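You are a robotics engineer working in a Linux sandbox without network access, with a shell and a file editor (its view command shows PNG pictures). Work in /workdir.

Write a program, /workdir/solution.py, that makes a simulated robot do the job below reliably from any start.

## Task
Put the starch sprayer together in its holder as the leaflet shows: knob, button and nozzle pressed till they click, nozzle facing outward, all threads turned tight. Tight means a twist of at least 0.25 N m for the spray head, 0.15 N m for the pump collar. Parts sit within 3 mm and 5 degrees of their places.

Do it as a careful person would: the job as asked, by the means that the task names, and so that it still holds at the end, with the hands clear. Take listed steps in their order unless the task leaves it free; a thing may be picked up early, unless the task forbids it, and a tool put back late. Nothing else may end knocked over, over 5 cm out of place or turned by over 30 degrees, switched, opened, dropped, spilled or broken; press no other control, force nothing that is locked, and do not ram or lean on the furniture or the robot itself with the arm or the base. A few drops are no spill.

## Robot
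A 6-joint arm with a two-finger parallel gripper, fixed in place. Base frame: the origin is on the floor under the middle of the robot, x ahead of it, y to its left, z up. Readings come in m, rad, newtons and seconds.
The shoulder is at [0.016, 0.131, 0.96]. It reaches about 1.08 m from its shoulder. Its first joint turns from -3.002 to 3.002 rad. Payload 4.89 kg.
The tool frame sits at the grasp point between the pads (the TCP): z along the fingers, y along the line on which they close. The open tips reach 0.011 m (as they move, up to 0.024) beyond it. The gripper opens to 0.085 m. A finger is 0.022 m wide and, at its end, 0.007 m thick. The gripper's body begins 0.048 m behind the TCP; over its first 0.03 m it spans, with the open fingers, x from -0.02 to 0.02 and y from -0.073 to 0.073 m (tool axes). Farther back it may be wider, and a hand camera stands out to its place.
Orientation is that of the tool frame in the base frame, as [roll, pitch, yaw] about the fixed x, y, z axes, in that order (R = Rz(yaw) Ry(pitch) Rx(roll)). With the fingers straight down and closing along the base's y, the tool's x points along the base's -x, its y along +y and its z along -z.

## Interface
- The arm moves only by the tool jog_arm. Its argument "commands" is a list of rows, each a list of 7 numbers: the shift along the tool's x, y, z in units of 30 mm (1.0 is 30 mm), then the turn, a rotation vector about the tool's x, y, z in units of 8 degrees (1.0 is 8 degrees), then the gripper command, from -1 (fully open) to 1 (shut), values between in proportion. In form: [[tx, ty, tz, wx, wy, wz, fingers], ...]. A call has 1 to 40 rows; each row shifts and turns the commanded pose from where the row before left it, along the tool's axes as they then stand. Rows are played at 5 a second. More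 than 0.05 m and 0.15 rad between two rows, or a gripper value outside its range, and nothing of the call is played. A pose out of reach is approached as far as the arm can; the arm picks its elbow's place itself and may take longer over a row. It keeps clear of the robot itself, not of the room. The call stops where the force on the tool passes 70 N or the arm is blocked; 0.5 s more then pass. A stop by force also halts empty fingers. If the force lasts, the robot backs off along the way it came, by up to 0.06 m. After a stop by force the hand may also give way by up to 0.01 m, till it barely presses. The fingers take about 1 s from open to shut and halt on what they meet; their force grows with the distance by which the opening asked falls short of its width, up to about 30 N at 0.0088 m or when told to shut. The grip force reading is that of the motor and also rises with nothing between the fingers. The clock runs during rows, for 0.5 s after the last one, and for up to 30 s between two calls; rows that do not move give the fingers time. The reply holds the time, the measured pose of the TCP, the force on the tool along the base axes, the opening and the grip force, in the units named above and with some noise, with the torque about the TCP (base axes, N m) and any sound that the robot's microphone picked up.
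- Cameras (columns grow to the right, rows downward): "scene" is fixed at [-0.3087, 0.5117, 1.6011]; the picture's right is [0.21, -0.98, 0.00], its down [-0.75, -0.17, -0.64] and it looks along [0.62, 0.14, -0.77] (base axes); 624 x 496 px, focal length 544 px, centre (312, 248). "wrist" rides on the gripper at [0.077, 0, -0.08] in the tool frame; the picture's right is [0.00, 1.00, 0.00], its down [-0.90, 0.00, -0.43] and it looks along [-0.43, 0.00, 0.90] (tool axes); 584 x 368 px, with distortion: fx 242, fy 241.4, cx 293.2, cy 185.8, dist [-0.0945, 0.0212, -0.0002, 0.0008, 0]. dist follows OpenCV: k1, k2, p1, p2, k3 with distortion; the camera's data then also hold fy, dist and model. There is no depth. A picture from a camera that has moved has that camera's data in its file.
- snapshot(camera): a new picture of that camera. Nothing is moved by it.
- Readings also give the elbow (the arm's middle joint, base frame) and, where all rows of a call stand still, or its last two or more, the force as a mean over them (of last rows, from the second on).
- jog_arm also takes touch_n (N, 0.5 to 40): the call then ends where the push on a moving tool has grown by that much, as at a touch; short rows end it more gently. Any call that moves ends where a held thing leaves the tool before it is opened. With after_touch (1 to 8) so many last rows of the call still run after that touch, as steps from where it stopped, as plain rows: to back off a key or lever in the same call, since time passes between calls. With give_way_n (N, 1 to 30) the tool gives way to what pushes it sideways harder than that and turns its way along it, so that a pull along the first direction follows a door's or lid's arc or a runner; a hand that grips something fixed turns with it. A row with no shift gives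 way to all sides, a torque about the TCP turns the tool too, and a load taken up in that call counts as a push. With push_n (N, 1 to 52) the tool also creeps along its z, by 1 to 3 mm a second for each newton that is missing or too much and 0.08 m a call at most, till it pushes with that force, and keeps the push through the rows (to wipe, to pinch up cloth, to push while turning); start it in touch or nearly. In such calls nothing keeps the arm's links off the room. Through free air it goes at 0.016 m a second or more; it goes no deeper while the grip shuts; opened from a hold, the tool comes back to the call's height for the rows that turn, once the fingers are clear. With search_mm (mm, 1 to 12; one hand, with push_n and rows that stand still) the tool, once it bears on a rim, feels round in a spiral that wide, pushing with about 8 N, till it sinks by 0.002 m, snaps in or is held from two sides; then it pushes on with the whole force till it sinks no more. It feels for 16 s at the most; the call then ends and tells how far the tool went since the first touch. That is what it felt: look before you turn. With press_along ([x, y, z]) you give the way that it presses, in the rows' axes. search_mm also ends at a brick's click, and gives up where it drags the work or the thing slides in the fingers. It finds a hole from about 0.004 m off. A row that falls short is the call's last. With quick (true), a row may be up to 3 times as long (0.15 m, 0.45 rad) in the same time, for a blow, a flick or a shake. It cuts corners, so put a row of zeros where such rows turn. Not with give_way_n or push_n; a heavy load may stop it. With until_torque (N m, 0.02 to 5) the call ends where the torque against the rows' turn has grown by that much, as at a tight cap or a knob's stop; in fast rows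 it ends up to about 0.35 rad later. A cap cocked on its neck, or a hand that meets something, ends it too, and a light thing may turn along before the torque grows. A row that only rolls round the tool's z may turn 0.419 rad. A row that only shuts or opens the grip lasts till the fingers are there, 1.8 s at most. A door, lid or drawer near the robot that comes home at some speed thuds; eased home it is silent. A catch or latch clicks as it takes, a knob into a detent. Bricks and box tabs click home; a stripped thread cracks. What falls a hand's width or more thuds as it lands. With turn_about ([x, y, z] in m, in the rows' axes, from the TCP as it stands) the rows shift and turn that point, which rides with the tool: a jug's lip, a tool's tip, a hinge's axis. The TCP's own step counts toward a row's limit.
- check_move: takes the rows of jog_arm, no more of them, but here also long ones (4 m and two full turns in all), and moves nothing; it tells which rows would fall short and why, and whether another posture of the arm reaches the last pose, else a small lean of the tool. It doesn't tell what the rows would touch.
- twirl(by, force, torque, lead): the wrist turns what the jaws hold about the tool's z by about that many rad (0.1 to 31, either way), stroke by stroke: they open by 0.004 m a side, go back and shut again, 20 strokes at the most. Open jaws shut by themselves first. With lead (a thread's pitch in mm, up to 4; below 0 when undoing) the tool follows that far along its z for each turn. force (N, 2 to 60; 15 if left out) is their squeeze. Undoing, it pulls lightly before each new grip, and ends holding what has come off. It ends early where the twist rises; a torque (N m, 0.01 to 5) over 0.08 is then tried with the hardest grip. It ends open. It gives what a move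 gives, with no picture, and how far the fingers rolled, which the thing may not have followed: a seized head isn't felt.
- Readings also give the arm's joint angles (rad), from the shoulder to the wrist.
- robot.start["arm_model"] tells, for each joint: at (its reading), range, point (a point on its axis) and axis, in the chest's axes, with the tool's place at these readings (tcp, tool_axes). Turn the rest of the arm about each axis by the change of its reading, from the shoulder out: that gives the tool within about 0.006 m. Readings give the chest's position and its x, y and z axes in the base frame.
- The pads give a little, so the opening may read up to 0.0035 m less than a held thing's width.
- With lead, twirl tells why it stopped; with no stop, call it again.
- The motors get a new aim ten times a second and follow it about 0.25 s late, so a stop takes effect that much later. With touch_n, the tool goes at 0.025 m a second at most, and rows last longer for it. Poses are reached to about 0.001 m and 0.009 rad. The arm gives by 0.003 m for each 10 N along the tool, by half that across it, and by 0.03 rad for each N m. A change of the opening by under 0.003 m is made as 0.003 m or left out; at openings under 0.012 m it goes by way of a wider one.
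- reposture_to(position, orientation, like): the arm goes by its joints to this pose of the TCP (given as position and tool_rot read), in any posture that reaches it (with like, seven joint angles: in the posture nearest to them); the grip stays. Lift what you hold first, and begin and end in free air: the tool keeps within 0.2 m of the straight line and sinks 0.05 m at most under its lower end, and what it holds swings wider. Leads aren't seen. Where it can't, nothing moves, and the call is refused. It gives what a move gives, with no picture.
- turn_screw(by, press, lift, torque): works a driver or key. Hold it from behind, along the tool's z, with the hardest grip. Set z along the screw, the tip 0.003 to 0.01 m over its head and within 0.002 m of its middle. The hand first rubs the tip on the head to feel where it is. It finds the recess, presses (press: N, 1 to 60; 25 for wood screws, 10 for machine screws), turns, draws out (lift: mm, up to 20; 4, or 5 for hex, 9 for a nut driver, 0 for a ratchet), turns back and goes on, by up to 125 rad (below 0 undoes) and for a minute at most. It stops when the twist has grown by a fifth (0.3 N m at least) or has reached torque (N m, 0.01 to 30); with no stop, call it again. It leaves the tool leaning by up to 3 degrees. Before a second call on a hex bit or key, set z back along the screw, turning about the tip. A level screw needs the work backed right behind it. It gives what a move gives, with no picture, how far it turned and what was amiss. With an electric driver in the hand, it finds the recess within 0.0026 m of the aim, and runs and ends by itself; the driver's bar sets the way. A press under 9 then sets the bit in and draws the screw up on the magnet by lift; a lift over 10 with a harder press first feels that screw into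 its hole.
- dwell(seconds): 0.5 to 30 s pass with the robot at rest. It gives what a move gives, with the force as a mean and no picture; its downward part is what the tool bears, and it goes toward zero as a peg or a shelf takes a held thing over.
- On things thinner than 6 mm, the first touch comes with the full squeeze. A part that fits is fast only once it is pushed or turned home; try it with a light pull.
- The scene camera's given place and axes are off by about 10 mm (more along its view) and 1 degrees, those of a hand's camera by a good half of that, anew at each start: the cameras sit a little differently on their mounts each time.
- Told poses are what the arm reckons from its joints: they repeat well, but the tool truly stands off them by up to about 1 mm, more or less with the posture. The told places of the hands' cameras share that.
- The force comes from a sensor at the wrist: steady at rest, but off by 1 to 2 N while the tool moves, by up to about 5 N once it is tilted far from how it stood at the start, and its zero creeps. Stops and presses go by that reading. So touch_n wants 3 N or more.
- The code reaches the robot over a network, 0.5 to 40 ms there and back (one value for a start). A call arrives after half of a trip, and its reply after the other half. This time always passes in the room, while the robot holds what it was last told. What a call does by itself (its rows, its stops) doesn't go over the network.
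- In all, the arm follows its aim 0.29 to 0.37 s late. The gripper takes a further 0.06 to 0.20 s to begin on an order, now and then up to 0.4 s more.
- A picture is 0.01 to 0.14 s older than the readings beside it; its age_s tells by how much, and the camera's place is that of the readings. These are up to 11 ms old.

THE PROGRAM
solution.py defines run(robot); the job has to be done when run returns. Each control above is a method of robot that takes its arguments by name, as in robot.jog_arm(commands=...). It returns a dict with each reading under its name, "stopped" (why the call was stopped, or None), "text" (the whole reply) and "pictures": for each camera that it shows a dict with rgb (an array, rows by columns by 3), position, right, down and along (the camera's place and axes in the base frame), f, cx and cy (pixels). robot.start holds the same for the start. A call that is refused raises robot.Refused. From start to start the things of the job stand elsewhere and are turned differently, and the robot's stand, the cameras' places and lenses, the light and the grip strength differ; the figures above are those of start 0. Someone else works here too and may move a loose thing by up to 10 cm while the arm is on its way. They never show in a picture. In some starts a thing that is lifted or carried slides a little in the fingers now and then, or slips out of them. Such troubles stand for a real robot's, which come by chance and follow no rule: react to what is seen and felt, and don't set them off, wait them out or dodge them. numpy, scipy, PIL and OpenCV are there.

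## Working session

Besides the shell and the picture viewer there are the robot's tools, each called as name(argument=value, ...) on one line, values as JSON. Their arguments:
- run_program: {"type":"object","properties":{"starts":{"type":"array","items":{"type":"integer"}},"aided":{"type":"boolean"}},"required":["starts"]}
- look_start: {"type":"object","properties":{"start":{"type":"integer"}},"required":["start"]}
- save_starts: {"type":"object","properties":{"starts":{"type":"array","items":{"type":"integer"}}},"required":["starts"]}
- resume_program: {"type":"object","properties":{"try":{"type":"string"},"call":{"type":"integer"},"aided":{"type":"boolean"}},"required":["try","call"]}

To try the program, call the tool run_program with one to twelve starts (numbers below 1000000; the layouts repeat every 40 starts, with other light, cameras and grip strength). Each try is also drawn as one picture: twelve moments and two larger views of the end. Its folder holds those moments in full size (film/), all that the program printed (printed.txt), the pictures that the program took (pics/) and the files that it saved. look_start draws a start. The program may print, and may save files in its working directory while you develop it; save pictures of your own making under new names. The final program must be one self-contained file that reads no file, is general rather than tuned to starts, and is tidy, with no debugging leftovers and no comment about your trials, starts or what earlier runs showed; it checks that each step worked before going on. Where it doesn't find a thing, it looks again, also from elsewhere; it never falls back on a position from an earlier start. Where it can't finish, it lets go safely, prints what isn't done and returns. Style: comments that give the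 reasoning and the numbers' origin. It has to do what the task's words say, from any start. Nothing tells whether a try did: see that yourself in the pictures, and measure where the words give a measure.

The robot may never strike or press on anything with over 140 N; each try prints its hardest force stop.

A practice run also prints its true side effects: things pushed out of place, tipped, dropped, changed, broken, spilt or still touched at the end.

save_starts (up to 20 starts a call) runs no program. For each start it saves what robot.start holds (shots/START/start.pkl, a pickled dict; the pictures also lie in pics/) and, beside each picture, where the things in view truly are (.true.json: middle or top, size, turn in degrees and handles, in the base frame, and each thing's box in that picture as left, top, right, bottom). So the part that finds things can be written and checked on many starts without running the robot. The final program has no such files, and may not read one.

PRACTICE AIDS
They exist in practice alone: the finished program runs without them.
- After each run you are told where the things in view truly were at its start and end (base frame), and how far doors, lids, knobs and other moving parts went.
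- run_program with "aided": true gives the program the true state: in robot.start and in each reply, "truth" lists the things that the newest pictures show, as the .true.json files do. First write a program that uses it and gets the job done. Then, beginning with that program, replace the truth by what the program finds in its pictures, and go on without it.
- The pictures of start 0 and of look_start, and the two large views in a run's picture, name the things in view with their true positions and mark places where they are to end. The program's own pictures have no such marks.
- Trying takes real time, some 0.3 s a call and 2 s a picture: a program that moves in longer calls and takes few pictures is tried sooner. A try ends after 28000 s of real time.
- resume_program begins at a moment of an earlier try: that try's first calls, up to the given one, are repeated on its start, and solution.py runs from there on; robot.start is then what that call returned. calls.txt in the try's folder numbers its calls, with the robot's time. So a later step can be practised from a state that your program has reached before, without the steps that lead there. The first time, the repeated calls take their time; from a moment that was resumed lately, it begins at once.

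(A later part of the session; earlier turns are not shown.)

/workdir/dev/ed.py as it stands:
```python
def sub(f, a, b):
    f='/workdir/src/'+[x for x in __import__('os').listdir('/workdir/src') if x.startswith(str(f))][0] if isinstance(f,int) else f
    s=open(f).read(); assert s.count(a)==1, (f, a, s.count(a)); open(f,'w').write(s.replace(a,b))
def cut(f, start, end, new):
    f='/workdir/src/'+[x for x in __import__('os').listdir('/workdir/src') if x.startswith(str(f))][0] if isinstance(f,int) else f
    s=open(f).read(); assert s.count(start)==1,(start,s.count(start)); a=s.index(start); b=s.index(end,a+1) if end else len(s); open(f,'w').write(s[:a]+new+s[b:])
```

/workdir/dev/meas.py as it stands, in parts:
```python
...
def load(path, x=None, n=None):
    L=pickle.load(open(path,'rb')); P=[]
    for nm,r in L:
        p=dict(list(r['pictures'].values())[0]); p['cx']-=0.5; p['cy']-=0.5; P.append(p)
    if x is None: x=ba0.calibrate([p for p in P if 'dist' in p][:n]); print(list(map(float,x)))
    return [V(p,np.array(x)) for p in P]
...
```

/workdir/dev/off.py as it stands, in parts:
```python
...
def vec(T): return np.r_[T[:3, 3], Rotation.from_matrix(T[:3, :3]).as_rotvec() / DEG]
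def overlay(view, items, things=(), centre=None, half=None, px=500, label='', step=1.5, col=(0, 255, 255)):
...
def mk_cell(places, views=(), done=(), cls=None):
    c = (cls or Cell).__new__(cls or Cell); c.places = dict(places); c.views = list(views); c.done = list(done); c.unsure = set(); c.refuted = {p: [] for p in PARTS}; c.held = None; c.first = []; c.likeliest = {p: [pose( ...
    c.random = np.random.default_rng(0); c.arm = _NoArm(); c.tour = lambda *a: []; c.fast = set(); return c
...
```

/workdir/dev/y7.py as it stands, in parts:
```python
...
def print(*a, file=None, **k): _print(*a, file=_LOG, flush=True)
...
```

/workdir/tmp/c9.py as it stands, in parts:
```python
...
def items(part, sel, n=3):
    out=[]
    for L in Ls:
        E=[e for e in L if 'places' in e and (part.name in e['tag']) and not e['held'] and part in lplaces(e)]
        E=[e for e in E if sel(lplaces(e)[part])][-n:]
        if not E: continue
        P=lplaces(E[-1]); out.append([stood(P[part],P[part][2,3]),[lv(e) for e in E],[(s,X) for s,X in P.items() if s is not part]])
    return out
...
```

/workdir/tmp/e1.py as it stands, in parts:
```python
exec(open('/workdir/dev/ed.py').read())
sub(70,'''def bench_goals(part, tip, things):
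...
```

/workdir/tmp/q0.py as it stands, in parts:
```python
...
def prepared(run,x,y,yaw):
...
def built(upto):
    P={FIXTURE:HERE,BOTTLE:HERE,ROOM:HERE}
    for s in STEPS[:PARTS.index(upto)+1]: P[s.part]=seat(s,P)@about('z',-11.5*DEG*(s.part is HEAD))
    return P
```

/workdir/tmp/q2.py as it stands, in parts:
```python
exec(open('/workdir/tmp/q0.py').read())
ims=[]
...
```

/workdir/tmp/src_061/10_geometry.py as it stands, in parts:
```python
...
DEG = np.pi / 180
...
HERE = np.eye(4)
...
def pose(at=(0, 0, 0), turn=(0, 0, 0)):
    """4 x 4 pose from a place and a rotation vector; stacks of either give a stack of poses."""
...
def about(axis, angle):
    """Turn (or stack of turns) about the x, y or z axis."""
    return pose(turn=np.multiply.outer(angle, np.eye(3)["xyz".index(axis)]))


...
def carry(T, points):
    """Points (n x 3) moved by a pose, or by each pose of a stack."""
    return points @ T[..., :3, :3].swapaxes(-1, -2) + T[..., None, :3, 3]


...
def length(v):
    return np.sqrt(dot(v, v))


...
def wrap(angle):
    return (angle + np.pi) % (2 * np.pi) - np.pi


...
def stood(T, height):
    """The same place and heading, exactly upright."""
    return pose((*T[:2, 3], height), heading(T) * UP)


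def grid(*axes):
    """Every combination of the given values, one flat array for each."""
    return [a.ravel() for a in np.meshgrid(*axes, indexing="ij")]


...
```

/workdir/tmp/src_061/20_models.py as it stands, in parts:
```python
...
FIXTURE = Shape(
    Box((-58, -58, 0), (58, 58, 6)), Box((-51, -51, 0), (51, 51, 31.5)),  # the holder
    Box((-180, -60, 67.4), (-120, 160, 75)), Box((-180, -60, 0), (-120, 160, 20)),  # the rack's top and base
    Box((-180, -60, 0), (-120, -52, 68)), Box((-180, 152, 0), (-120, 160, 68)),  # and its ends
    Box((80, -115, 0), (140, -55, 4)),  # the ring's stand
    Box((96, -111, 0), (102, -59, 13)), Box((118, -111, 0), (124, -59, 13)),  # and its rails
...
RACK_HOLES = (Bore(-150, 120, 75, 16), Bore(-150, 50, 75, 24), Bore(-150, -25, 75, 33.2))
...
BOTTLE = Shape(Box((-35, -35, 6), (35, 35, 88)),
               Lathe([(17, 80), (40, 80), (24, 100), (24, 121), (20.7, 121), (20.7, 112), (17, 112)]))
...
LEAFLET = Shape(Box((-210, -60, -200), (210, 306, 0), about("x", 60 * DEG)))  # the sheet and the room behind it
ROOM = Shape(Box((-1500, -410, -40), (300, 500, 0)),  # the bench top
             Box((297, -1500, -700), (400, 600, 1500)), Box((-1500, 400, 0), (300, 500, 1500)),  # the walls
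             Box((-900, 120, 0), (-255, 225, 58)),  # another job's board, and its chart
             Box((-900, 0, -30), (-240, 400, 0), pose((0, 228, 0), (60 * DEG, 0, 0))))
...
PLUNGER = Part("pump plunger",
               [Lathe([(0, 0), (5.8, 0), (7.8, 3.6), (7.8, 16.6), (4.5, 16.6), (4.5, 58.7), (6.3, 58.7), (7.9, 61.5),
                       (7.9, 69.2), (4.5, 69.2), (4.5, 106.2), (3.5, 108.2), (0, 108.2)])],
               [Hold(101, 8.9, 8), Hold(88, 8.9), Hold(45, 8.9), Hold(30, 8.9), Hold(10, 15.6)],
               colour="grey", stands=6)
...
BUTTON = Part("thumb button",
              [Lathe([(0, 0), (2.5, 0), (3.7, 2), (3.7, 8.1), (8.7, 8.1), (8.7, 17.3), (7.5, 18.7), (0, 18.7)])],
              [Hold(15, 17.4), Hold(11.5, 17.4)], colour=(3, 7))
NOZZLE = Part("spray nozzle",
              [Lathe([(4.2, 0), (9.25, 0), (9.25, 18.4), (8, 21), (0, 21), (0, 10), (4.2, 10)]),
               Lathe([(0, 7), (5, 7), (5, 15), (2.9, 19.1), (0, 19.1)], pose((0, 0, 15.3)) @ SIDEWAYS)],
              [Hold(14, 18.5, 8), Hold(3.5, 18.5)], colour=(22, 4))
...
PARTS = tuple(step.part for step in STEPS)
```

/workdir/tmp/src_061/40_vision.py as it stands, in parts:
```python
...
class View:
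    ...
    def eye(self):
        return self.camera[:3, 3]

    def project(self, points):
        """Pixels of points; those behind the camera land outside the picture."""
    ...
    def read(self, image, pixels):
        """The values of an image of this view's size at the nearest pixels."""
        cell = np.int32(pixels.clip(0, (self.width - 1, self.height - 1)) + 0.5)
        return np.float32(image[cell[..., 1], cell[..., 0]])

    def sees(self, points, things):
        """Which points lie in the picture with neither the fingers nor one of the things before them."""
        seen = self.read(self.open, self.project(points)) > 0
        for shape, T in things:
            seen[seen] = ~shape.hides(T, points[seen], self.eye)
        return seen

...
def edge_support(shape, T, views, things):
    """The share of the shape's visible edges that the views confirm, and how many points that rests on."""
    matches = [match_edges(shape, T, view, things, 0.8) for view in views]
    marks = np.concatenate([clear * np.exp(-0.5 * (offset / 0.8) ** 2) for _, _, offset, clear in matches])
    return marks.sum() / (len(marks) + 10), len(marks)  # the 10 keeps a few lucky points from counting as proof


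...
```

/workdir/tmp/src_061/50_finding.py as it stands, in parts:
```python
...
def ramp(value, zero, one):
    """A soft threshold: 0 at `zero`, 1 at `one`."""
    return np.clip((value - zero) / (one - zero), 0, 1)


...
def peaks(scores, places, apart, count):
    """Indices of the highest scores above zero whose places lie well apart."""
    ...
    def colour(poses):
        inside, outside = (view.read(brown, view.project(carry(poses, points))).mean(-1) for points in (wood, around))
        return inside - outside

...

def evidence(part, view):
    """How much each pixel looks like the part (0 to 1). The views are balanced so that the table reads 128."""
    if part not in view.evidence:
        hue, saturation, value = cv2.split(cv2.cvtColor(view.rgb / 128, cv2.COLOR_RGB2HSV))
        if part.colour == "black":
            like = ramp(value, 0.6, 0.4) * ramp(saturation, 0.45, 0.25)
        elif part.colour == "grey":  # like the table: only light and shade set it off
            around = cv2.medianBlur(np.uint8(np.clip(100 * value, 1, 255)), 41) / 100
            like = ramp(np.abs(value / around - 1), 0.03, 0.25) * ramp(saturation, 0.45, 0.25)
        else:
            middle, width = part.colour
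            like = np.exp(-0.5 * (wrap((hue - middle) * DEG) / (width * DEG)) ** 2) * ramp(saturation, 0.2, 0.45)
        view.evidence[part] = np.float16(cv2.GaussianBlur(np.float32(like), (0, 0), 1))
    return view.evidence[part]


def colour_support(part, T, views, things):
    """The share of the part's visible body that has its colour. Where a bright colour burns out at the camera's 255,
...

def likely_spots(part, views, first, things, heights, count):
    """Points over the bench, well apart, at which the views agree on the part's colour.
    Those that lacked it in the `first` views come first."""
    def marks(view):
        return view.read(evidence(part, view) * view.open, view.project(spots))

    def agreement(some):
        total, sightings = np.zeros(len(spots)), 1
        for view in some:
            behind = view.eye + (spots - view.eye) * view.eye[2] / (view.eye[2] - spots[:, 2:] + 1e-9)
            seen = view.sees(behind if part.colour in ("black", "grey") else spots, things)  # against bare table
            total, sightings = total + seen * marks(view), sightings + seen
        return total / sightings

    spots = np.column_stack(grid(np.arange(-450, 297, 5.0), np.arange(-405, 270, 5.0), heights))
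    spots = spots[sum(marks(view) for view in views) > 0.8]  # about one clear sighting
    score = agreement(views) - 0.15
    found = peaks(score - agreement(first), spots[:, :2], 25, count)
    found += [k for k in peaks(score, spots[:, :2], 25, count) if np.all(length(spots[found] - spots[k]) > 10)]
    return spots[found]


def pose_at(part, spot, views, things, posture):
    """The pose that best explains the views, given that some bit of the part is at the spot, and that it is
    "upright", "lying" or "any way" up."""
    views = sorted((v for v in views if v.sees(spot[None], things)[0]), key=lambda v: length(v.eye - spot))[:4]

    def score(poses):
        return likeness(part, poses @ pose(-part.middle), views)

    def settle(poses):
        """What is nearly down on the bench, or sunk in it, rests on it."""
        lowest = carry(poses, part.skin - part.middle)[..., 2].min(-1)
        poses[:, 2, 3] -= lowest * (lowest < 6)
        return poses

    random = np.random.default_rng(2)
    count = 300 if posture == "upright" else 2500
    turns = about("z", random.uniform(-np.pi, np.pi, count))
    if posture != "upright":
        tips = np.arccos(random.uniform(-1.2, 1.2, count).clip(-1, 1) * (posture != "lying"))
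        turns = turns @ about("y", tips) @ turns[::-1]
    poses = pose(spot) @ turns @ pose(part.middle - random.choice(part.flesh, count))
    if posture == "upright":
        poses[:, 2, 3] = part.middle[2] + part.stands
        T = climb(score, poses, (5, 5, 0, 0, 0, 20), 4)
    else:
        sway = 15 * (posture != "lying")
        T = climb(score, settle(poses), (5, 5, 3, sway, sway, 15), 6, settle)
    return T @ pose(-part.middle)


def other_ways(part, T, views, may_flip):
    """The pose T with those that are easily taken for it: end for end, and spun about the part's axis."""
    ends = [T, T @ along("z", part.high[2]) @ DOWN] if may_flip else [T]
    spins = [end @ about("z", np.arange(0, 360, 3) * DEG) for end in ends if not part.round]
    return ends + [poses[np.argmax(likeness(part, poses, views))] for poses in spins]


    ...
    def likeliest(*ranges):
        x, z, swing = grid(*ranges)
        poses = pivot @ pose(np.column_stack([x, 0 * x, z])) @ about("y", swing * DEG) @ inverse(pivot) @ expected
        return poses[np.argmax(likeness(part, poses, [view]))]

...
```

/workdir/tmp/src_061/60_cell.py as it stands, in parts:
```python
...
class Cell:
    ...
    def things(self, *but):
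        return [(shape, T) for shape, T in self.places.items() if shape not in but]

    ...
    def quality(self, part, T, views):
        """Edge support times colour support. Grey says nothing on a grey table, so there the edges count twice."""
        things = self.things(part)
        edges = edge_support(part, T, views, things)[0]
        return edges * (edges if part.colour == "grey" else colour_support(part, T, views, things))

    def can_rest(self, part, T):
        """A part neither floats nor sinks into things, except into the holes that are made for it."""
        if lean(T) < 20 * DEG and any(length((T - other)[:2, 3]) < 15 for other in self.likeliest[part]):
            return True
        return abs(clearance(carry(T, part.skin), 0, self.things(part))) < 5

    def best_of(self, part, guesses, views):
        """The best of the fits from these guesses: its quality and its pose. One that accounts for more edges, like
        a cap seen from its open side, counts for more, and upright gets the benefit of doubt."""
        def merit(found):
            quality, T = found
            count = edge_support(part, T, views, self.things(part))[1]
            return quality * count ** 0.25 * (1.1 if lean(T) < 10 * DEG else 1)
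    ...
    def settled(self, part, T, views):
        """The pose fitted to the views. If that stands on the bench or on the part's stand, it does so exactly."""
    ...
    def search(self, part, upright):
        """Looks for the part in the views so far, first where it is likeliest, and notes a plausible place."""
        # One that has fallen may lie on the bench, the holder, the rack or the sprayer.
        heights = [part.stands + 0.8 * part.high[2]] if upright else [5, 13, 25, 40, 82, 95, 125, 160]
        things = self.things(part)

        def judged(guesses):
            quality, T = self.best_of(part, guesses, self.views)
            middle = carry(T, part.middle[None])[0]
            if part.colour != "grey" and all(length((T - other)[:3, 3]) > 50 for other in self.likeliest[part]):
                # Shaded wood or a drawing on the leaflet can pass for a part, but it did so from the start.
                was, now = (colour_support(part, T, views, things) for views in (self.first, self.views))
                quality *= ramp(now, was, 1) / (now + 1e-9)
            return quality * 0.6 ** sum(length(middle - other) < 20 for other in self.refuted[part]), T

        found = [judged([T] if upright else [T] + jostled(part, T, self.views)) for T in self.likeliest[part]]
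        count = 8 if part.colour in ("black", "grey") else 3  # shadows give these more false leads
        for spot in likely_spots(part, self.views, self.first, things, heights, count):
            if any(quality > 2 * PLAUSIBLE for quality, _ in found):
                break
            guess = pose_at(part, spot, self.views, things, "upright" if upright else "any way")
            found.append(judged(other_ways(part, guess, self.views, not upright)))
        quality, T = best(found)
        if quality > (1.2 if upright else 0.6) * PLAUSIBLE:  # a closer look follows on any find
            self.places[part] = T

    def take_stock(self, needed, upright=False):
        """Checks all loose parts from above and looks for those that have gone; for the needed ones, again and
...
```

```bash
cd /workdir && cat > tmp/r1.py <<'EOF'
exec(open('/workdir/tmp/q0.py').read())
N,view=prepared('063_start851',245,760,0)
bench,mount,gain=pickle.load(open('tmp/cal_063_start851.pkl','rb')); print('gain',gain, vec(bench))
T=pose((155-245,608-760,0))@about('z',-140*DEG)
P={FIXTURE:HERE,BOTTLE:HERE,ROOM:HERE}
c=mk_cell(P)
ims=[]
for n in N:
    v=view(n); body=carry(T,NOZZLE.flesh); seen=v.sees(body,list(P.items()))
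    if seen.mean()>0.5 and (n<45 or 570<n<720 or n>1200):
        px=v.project(body[seen]); rgb=v.read(v.rgb,px); raw=v.read(v.raw,px); hsv=cv2.cvtColor((rgb/128)[None],cv2.COLOR_RGB2HSV)[0]
        Tf=c.settled(NOZZLE,T,[v])
        print(n,'dist %.0f'%length(v.eye-T[:3,3]),'raw',np.median(raw,0),'hue',np.percentile(hsv[:,0],[10,50,90]).round(0),'sat',np.median(hsv[:,1]).round(2),'col %.2f'%colour_support(NOZZLE,Tf,[v],list(P.items())),'edge %.2f'%edge_support(NOZZLE,Tf,[v],list(P.items()))[0], 'ev %.2f'%v.read(evidence(NOZZLE,v),px).mean())
        if len(ims)<12: ims.append(overlay(v,[],centre=carry(T,NOZZLE.middle[None])[0],half=60,px=250,label=str(n)))
while len(ims)%4: ims.append(ims[0]*0)
cv2.imwrite('tmp/r1.png',np.vstack([np.hstack(ims[k:k+4]) for k in range(0,len(ims),4)]))
EOF
time python tmp/r1.py
```

```text
gain [0.51 0.51 0.51] [245.48 760.16 738.98   0.     0.     0.02]
7 dist 359 raw [254.  252.  171.5] hue [48. 55. 60.] sat 0.31 col 0.00 edge 0.38 ev 0.00
10 dist 346 raw [255.  251.5 171.5] hue [ 20.  54. 224.] sat 0.3 col 0.24 edge 0.38 ev 0.16
21 dist 418 raw [253.  227.  117.5] hue [19. 48. 57.] sat 0.51 col 0.40 edge 0.54 ev 0.18
25 dist 336 raw [253.  177.5  91. ] hue [21. 31. 37.] sat 0.63 col 0.54 edge 0.72 ev 0.22
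28 dist 438 raw [254.  203.5  82.5] hue [22. 37. 48.] sat 0.66 col 0.52 edge 0.59 ev 0.18
33 dist 277 raw [253.5 244.  115.5] hue [45. 56. 58.] sat 0.53 col 0.24 edge 0.67 ev 0.00
40 dist 299 raw [252.5 199.5  94. ] hue [25. 39. 44.] sat 0.62 col 0.44 edge 0.66 ev 0.16
589 dist 343 raw [253.  224.5 142. ] hue [19. 46. 61.] sat 0.39 col 0.26 edge 0.60 ev 0.18
595 dist 419 raw [249.  195.5 106. ] hue [19. 38. 47.] sat 0.57 col 0.46 edge 0.57 ev 0.23
598 dist 336 raw [252.  186.5  99. ] hue [22. 34. 40.] sat 0.58 col 0.52 edge 0.71 ev 0.19
601 dist 441 raw [254.  188.5  78.5] hue [22. 36. 46.] sat 0.67 col 0.51 edge 0.66 ev 0.20
616 dist 309 raw [246. 147.  77.] hue [19. 24. 32.] sat 0.68 col 0.61 edge 0.30 ev 0.52
627 dist 343 raw [252.  241.  149.5] hue [19. 50. 62.] sat 0.36 col 0.29 edge 0.53 ev 0.17
633 dist 419 raw [251. 205. 112.] hue [18. 41. 51.] sat 0.54 col 0.41 edge 0.55 ev 0.19
636 dist 336 raw [253.  188.5  97.5] hue [22. 36. 40.] sat 0.58 col 0.47 edge 0.68 ev 0.16
639 dist 441 raw [253. 189.  82.] hue [21. 37. 46.] sat 0.66 col 0.52 edge 0.62 ev 0.20
644 dist 262 raw [253. 164.  85.] hue [20. 29. 52.] sat 0.64 col 0.59 edge 0.61 ev 0.32
649 dist 306 raw [215.  108.5  53. ] hue [19. 21. 27.] sat 0.73 col 0.76 edge 0.62 ev 0.71
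655 dist 178 raw [228. 101.  37.] hue [18. 21. 22.] sat 0.83 col 0.71 edge 0.24 ev 0.77
690 dist 342 raw [255. 249. 152.] hue [20. 54. 63.] sat 0.32 col 0.25 edge 0.51 ev 0.17
696 dist 418 raw [250. 199. 108.] hue [18. 40. 50.] sat 0.53 col 0.43 edge 0.57 ev 0.21
699 dist 337 raw [252.  174.5  94.5] hue [21. 30. 36.] sat 0.6 col 0.59 edge 0.70 ev 0.26
702 dist 441 raw [253.5 209.5  91. ] hue [22. 41. 52.] sat 0.63 col 0.42 edge 0.58 ev 0.14
713 dist 265 raw [245.  136.5  64.5] hue [18. 22. 30.] sat 0.71 col 0.79 edge 0.61 ev 0.67
718 dist 226 raw [255.  172.5  89.5] hue [20. 34. 60.] sat 0.64 col 0.34 edge 0.13 ev 0.19
1205 dist 343 raw [253. 232. 139.] hue [21. 47. 61.] sat 0.4 col 0.25 edge 0.59 ev 0.18
1211 dist 419 raw [250.5 199.5 108.5] hue [19. 41. 49.] sat 0.55 col 0.44 edge 0.53 ev 0.23
1214 dist 336 raw [254.  199.   97.5] hue [22. 38. 44.] sat 0.57 col 0.45 edge 0.68 ev 0.13
1217 dist 441 raw [254.  194.   83.5] hue [22. 38. 48.] sat 0.66 col 0.53 edge 0.58 ev 0.18
1221 dist 330 raw [252.  219.  127.5] hue [32. 42. 52.] sat 0.48 col 0.05 edge 0.77 ev 0.02
1224 dist 307 raw [253.  183.5  84.5] hue [20. 34. 55.] sat 0.64 col 0.58 edge 0.27 ev 0.33
1236 dist 322 raw [250.  182.5  78. ] hue [20. 32. 57.] sat 0.65 col 0.61 edge 0.62 ev 0.37
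1256 dist 298 raw [255.  254.  215.5] hue [ 25.  60. 239.] sat 0.16 col 0.09 edge 0.30 ev 0.05
1259 dist 416 raw [251.  177.   98.5] hue [20. 31. 45.] sat 0.57 col 0.47 edge 0.43 ev 0.27
1264 dist 335 raw [252.  221.5 110.5] hue [23. 47. 53.] sat 0.55 col 0.33 edge 0.37 ev 0.17
1271 dist 326 raw [253.5 196.5  90.5] hue [28. 38. 40.] sat 0.62 col 0.45 edge 0.68 ev 0.05
real	0m39.999s
user	0m38.528s
sys	0m1.833s
```

View /workdir/tmp/r1.png

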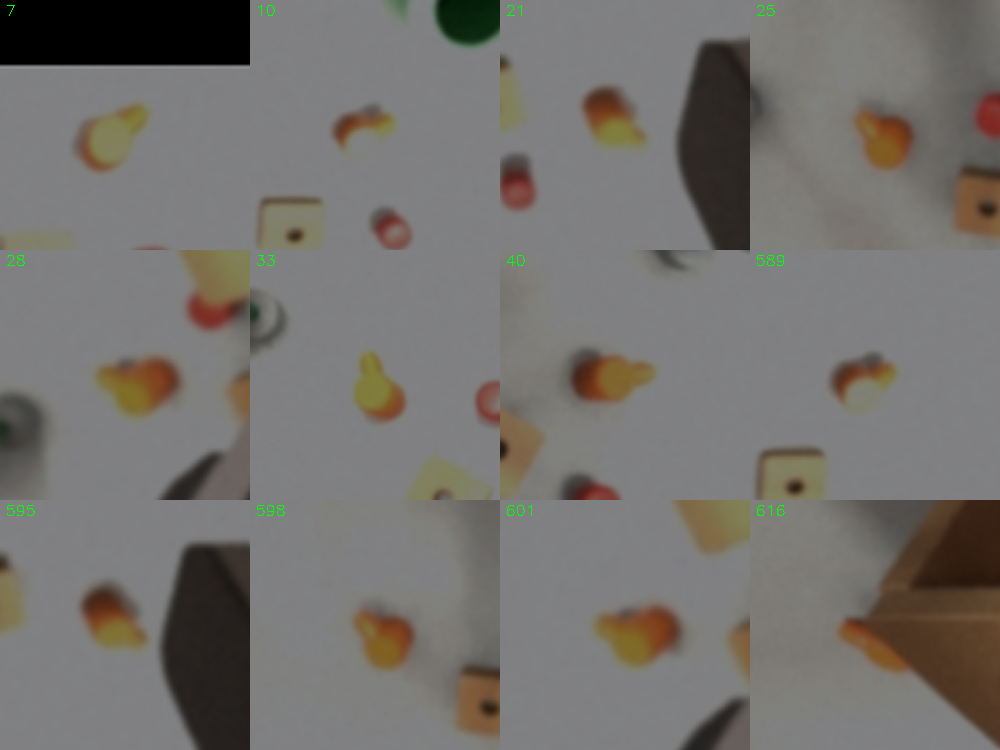

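```bash
cd /workdir && cat > tmp/r2.py <<'EOF'
exec(open('/workdir/tmp/q0.py').read())
N,view=prepared('063_start851',245,760,0)
V=[view(n) for n in N[2:11]]
P={FIXTURE:HERE,BOTTLE:HERE,ROOM:HERE}
P[LEAFLET]=pose((15,210,0))
c=mk_cell(P,V); c.likeliest={p:[] for p in PARTS}; c.likeliest[PLUNGER]=[stood(h.at,PLUNGER.stands) for h in RACK_HOLES]
c.open_wide=lambda:None
c.take_stock([],upright=True)
for p in PARTS: print(p.name, p in c.places and (vec(c.places[p]), round(c.quality(p,c.places[p],V),2)))
th=c.things(NOZZLE)
for hs in ([0.8*NOZZLE.high[2]],[5,13,25,40,82,95,125,160]):
    for s in likely_spots(NOZZLE,V,[],th,hs,8):
        g=pose_at(NOZZLE,s,V,th,'upright'); q,T=c.best_of(NOZZLE,other_ways(NOZZLE,g,V,False),V); print(s,vec(T),round(q,2))
    print()
T=pose((155-245,608-760,0))@about('z',-140*DEG); print(c.best_of(NOZZLE,[T],V))
cv2.imwrite('tmp/r2.png',np.vstack([np.hstack([v.raw[:,:,::-1] for v in V[k:k+2]]) for k in (0,2,4)]))
EOF
time python tmp/r2.py; cat tmp/n4.py
```

```text
dip tube (array([ -91.14, -221.57,   -0.  ,   -0.  ,    0.  ,  134.38]), np.float64(0.27))
sealing ring (array([109.67, -85.18,  13.  ,   0.  ,  -0.  ,  -7.31]), np.float64(0.51))
spray head (array([ 193.76,   14.15,   -0.  ,   -0.  ,   -0.  , -149.57]), np.float64(0.44))
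pump barrel (array([186.39,  11.2 ,  57.67, -71.7 ,  99.93, -10.65]), np.float64(0.13))
pump plunger (array([-150.4 ,  119.35,    6.  ,    0.  ,   -0.  ,   -0.01]), np.float64(0.16))
pump collar (array([  30.58, -139.55,   -0.  ,    0.  ,   -0.  ,  175.67]), np.float64(0.39))
pump knob (array([ 131.95, -232.  ,   -0.  ,    0.  ,    0.  ,  116.21]), np.float64(0.45))
thumb button (array([-109.05, -100.67,   -0.  ,   -0.  ,    0.  , -122.39]), np.float64(0.61))
spray nozzle (array([-342.05,   72.13,    6.52,   12.97,   69.6 ,  -89.89]), np.float64(0.16))
[-330.    65.    16.8] [-339.4    69.5    -0.      0.      0.    -52.63] 0.09
[100.  -85.   16.8] [112.38 -88.22  -0.     0.     0.   110.05] 0.16
[-255.   130.    16.8] [-263.87  142.51   -0.     -0.      0.    -68.46] 0.0
[55.  40.  16.8] [ 47.68  24.49  -0.    -0.     0.   -89.32] 0.0
[55.  -5.  16.8] [ 44.89  -2.44   0.    -0.     0.   -37.86] 0.0
[-395.    50.    16.8] [-405.98   69.21    0.      0.     -0.    -57.72] 0.08
[-25.   55.   16.8] [-11.31  51.65  -3.52   5.05   1.96 170.99] 0.0
[ 55.  -30.   16.8] [ 47.85  -1.6   -0.    -0.    -0.   -87.8 ] 0.0

[  5. 250.  82.] [ -10.18  247.07    0.     -0.     -0.   -143.58] 0.0
[-125.    0.   25.] [-129.91   -1.75    0.     -0.      0.    -50.32] 0.0
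[-335.   55.   13.] [-339.44   69.49   -0.      0.      0.    -52.27] 0.09
[45. -5. 40.] [ 48.04  -1.    -0.     0.     0.   100.44] 0.0
[-125.  -45.   25.] [-128.09  -44.07    0.      0.      0.     88.9 ] 0.0
[-255.  130.   25.] [-263.79  141.57   -0.     -0.      0.    -69.1 ] 0.0
[-125.   60.   40.] [-128.46   73.01   -0.     -0.      0.    -67.01] 0.0
[-125.  110.   25.] [-128.16  115.23   -0.     -0.      0.    -75.66] 0.0

(np.float64(0.3339927428554651), array([[  -0.76,    0.65,    0.  ,  -86.24],
       [  -0.65,   -0.76,    0.  , -148.92],
       [   0.  ,    0.  ,    1.  ,   -0.  ],
       [   0.  ,    0.  ,    0.  ,    1.  ]]))
__name__='x'
exec(open('/workdir/tmp/n3.py').read())
for c in cases[int(sys.argv[1])::2]:
    part=BYNAME[c['part']]; V=views(c['es']); F=views(c['first']); P=lplaces(c); T0=P.pop(part,None)
    row=[]
    for first in ([],F):
        cell=mk_cell(P,V); cell.first=first; cell.likeliest[part]=[T0] if T0 is not None else []
        t=time.process_time(); cell.search(part,False)
        if part in cell.places:
            T=cell.places[part]; d=length(carry(T,part.middle[None])[0]-c['true']); row.append((int(d),round(float(cell.quality(part,T,V)),2),int(lean(T)/DEG)))
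        else: row.append(None)
        row.append(int(time.process_time()-t))
    print('BAD ' if any(r is None or r[0]>12 for r in row[::2]) else 'ok  ',c['run'],c['n'],c['part'],c['true'].round(),c['tilt'],row,flush=True)
real	0m56.269s
user	0m56.988s
sys	0m0.176s
```

View /workdir/tmp/r2.png

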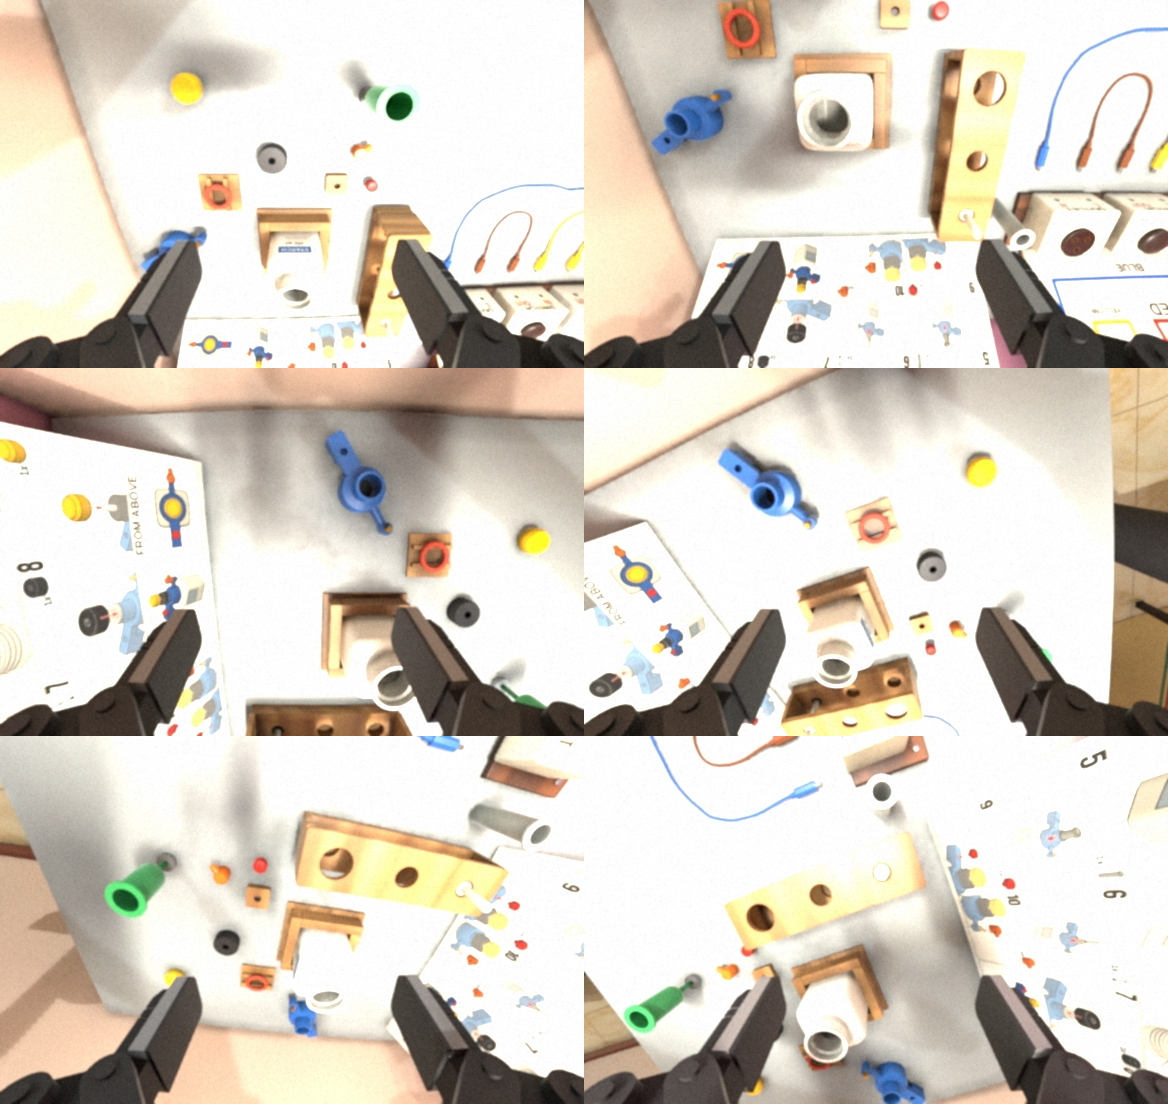

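```bash
cd /workdir && cat dev/ed.py && cat > tmp/ed_a.py <<'EOF'
exec(open('/workdir/dev/ed.py').read())
sub(50,'''def evidence(part, view):
    """How much each pixel looks like the part (0 to 1). The views are balanced so that the table reads 128."""
    if part not in view.evidence:
''','''def evidence(part, view, lenient=False):
    """How much each pixel looks like the part (0 to 1). The views are balanced so that the table reads 128.

    Where a colour's strongest channel burns out at the camera's 255, its hue slides away from that primary, to 2.5
    times as far in glaring light: orange turns yellow. With `lenient` such a pixel counts too, if a little less."""
    if (part, lenient) not in view.evidence:
''')
sub(50,'''            middle, width = part.colour
            like = np.exp(-0.5 * (wrap((hue - middle) * DEG) / (width * DEG)) ** 2) * ramp(saturation, 0.2, 0.45)
        view.evidence[part] = np.float16(cv2.GaussianBlur(np.float32(like), (0, 0), 1))
    return view.evidence[part]
''','''            middle, width = part.colour
            slid = hue.clip(*sorted((middle, middle + 1.5 * (middle - 120 * round(middle / 120)))))
            true, burnt = (np.exp(-0.5 * (wrap((hue - aim) * DEG) / (width * DEG)) ** 2) for aim in (middle, slid))
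            like = np.maximum(true, 0.8 * lenient * burnt * (view.raw.max(-1) > 245)) * ramp(saturation, 0.2, 0.45)
        view.evidence[part, lenient] = np.float16(cv2.GaussianBlur(np.float32(like), (0, 0), 1))
    return view.evidence[part, lenient]
''')
cut(50,'def likely_spots(','def pose_at(','''def likely_spots(part, views, first, things, heights, count):
    """Points over the bench, well apart, at which the views agree on the part's colour: those that lacked it in
    the `first` views, those that have it against the bare table, where no wood can pass for it, and any others."""
    dull = part.colour in ("black", "grey")  # these tell only against the table

    def marks(view):
        return view.read(evidence(part, view, not dull) * view.open, view.project(spots))

    def agreement(some, against_table):
        total, sightings = np.zeros(len(spots)), 1
        for view in some:
            behind = view.eye + (spots - view.eye) * view.eye[2] / (view.eye[2] - spots[:, 2:] + 1e-9)
            seen = view.sees(behind if against_table else spots, things)
            total, sightings = total + seen * marks(view), sightings + seen
        return total / sightings

    spots = np.column_stack(grid(np.arange(-450, 297, 5.0), np.arange(-405, 270, 5.0), heights))
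    spots = spots[sum(marks(view) for view in views) > 0.8]  # about one clear sighting
    score, found = agreement(views, dull), []
    for ranking in (score - agreement(first, dull), score if dull else agreement(views, True), score):
        found += [k for k in peaks(ranking - 0.15, spots[:, :2], 25, count)
                  if np.all(length(spots[found] - spots[k]) > 10)]
    return spots[found]


''')
sub(60,'''        things = self.things(part)

        def judged(guesses):
            quality, T = self.best_of(part, guesses, self.views)
            middle = carry(T, part.middle[None])[0]
            if part.colour != "grey" and all(length((T - other)[:3, 3]) > 50 for other in self.likeliest[part]):
                # Shaded wood or a drawing on the leaflet can pass for a part, but it did so from the start.
                was, now = (colour_support(part, T, views, things) for views in (self.first, self.views))
                quality *= ramp(now, was, 1) / (now + 1e-9)
''','''        things = self.things(part)

        def colours(T):
            return [colour_support(part, T, views, things) for views in (self.first, self.views)]

        # Shaded wood or a drawing on the leaflet can pass for a part, but it did so from the start. That gives it
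        # away, provided that the part itself was elsewhere then: at a place which has since lost its colour.
        moved = part.colour != "grey" and any(was > now + 0.2 for was, now in map(colours, self.likeliest[part]))

        def judged(guesses):
            quality, T = self.best_of(part, guesses, self.views)
            middle = carry(T, part.middle[None])[0]
            if moved and all(length((T - other)[:3, 3]) > 50 for other in self.likeliest[part]):
                was, now = colours(T)
                quality *= ramp(now, was, 1) / (now + 1e-9)
''')
sub(60,'''        count = 8 if part.colour in ("black", "grey") else 3  # shadows give these more false leads
''','''        # Shadows give black and grey more false leads, and those already followed must not crowd out new ones.
        count = (8 if upright or part.colour in ("black", "grey") else 3) + min(len(self.refuted[part]), 5)
''')
EOF
python tmp/ed_a.py && cat > tmp/r3.py <<'EOF'
exec(open('/workdir/tmp/q0.py').read())
N,view=prepared('063_start851',245,760,0)
V=[view(n) for n in N[2:11]]
P={FIXTURE:HERE,BOTTLE:HERE,ROOM:HERE}
P[LEAFLET]=pose((15,210,0))
if sys.argv[1]=='a':
    c=mk_cell(P,V); c.likeliest={p:[] for p in PARTS}; c.likeliest[PLUNGER]=[stood(h.at,PLUNGER.stands) for h in RACK_HOLES]
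    c.open_wide=lambda:None; t=time.process_time()
    c.take_stock([],upright=True); print('cpu',time.process_time()-t)
    for p in PARTS: print(p.name, p in c.places and (vec(c.places[p]), round(c.quality(p,c.places[p],V),2)))
    print(likely_spots(NOZZLE,V,[],c.things(NOZZLE),[16.8],8))
else:
    P.update(built(BUTTON)); W=[view(n) for n in N if 584<=n<=601 or 627<=n<=639]
    for lk in ([],[pose((-342,72,6))]):
        c=mk_cell(P,W,PARTS[:-1]); c.first=V[:6]; c.likeliest[NOZZLE]=lk; c.refuted[NOZZLE]=[np.array([-342,72,10.])]*len(lk); t=time.process_time()
        c.search(NOZZLE,False); print(NOZZLE in c.places and vec(c.places[NOZZLE]),'cpu',time.process_time()-t)
    print(likely_spots(NOZZLE,W,V[:6],c.things(NOZZLE),[5, 13, 25, 40, 82, 95, 125, 160],4))
EOF
(python tmp/r3.py a > tmp/a.txt 2>&1 & python tmp/r3.py b > tmp/b.txt 2>&1; wait); cat tmp/a.txt tmp/b.txt
```

```text
def sub(f, a, b):
    f='/workdir/src/'+[x for x in __import__('os').listdir('/workdir/src') if x.startswith(str(f))][0] if isinstance(f,int) else f
    s=open(f).read(); assert s.count(a)==1, (f, a, s.count(a)); open(f,'w').write(s.replace(a,b))
def cut(f, start, end, new):
    f='/workdir/src/'+[x for x in __import__('os').listdir('/workdir/src') if x.startswith(str(f))][0] if isinstance(f,int) else f
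    s=open(f).read(); assert s.count(start)==1,(start,s.count(start)); a=s.index(start); b=s.index(end,a+1) if end else len(s); open(f,'w').write(s[:a]+new+s[b:])
cpu 49.091434543
dip tube (array([ -91.14, -221.57,   -0.  ,   -0.  ,    0.  ,  134.38]), np.float64(0.27))
sealing ring (array([109.67, -85.17,  13.  ,  -0.  ,  -0.  ,  80.91]), np.float64(0.52))
spray head (array([ 193.76,   14.15,   -0.  ,   -0.  ,   -0.  , -149.57]), np.float64(0.44))
pump barrel (array([186.39,  11.2 ,  57.67, -71.7 ,  99.93, -10.65]), np.float64(0.13))
pump plunger (array([-150.4 ,  119.35,    6.  ,    0.  ,   -0.  ,   -0.01]), np.float64(0.16))
pump collar (array([  30.58, -139.55,   -0.  ,    0.  ,   -0.  ,  175.67]), np.float64(0.39))
pump knob (array([ 131.95, -231.99,   -0.  ,    0.  ,    0.  ,   99.83]), np.float64(0.45))
thumb button (array([-109.05, -100.67,   -0.  ,   -0.  ,    0.  , -122.39]), np.float64(0.61))
spray nozzle (array([ -86.24, -148.93,   -0.  ,   -0.  ,   -0.  , -139.39]), np.float64(0.33))
[[ -95.  -155.    16.8]
 [-330.    65.    16.8]
 [ 100.   -85.    16.8]
 [-255.   130.    16.8]
 [  55.    40.    16.8]
 [  55.    -5.    16.8]
 [ 130.  -215.    16.8]
 [-395.    50.    16.8]
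 [-330.    40.    16.8]
 [-450.    55.    16.8]
 [ -30.  -405.    16.8]
 [ 125.  -105.    16.8]]
[ -86.41 -148.88   -0.     -0.     -0.   -138.62] cpu 11.513358901
[ -86.41 -148.88   -0.     -0.     -0.   -138.62] cpu 15.43022929
[[-165.  115.   25.]
 [-215.  175.  160.]
 [-170.  140.   40.]
 [ -85.  -70.  160.]
 [ -90. -155.    5.]
 [-335.   60.   13.]
 [-125.  -15.  160.]
 [-115.  -45.  125.]
 [   5.  250.   82.]
 [-125.   -5.   25.]]
```

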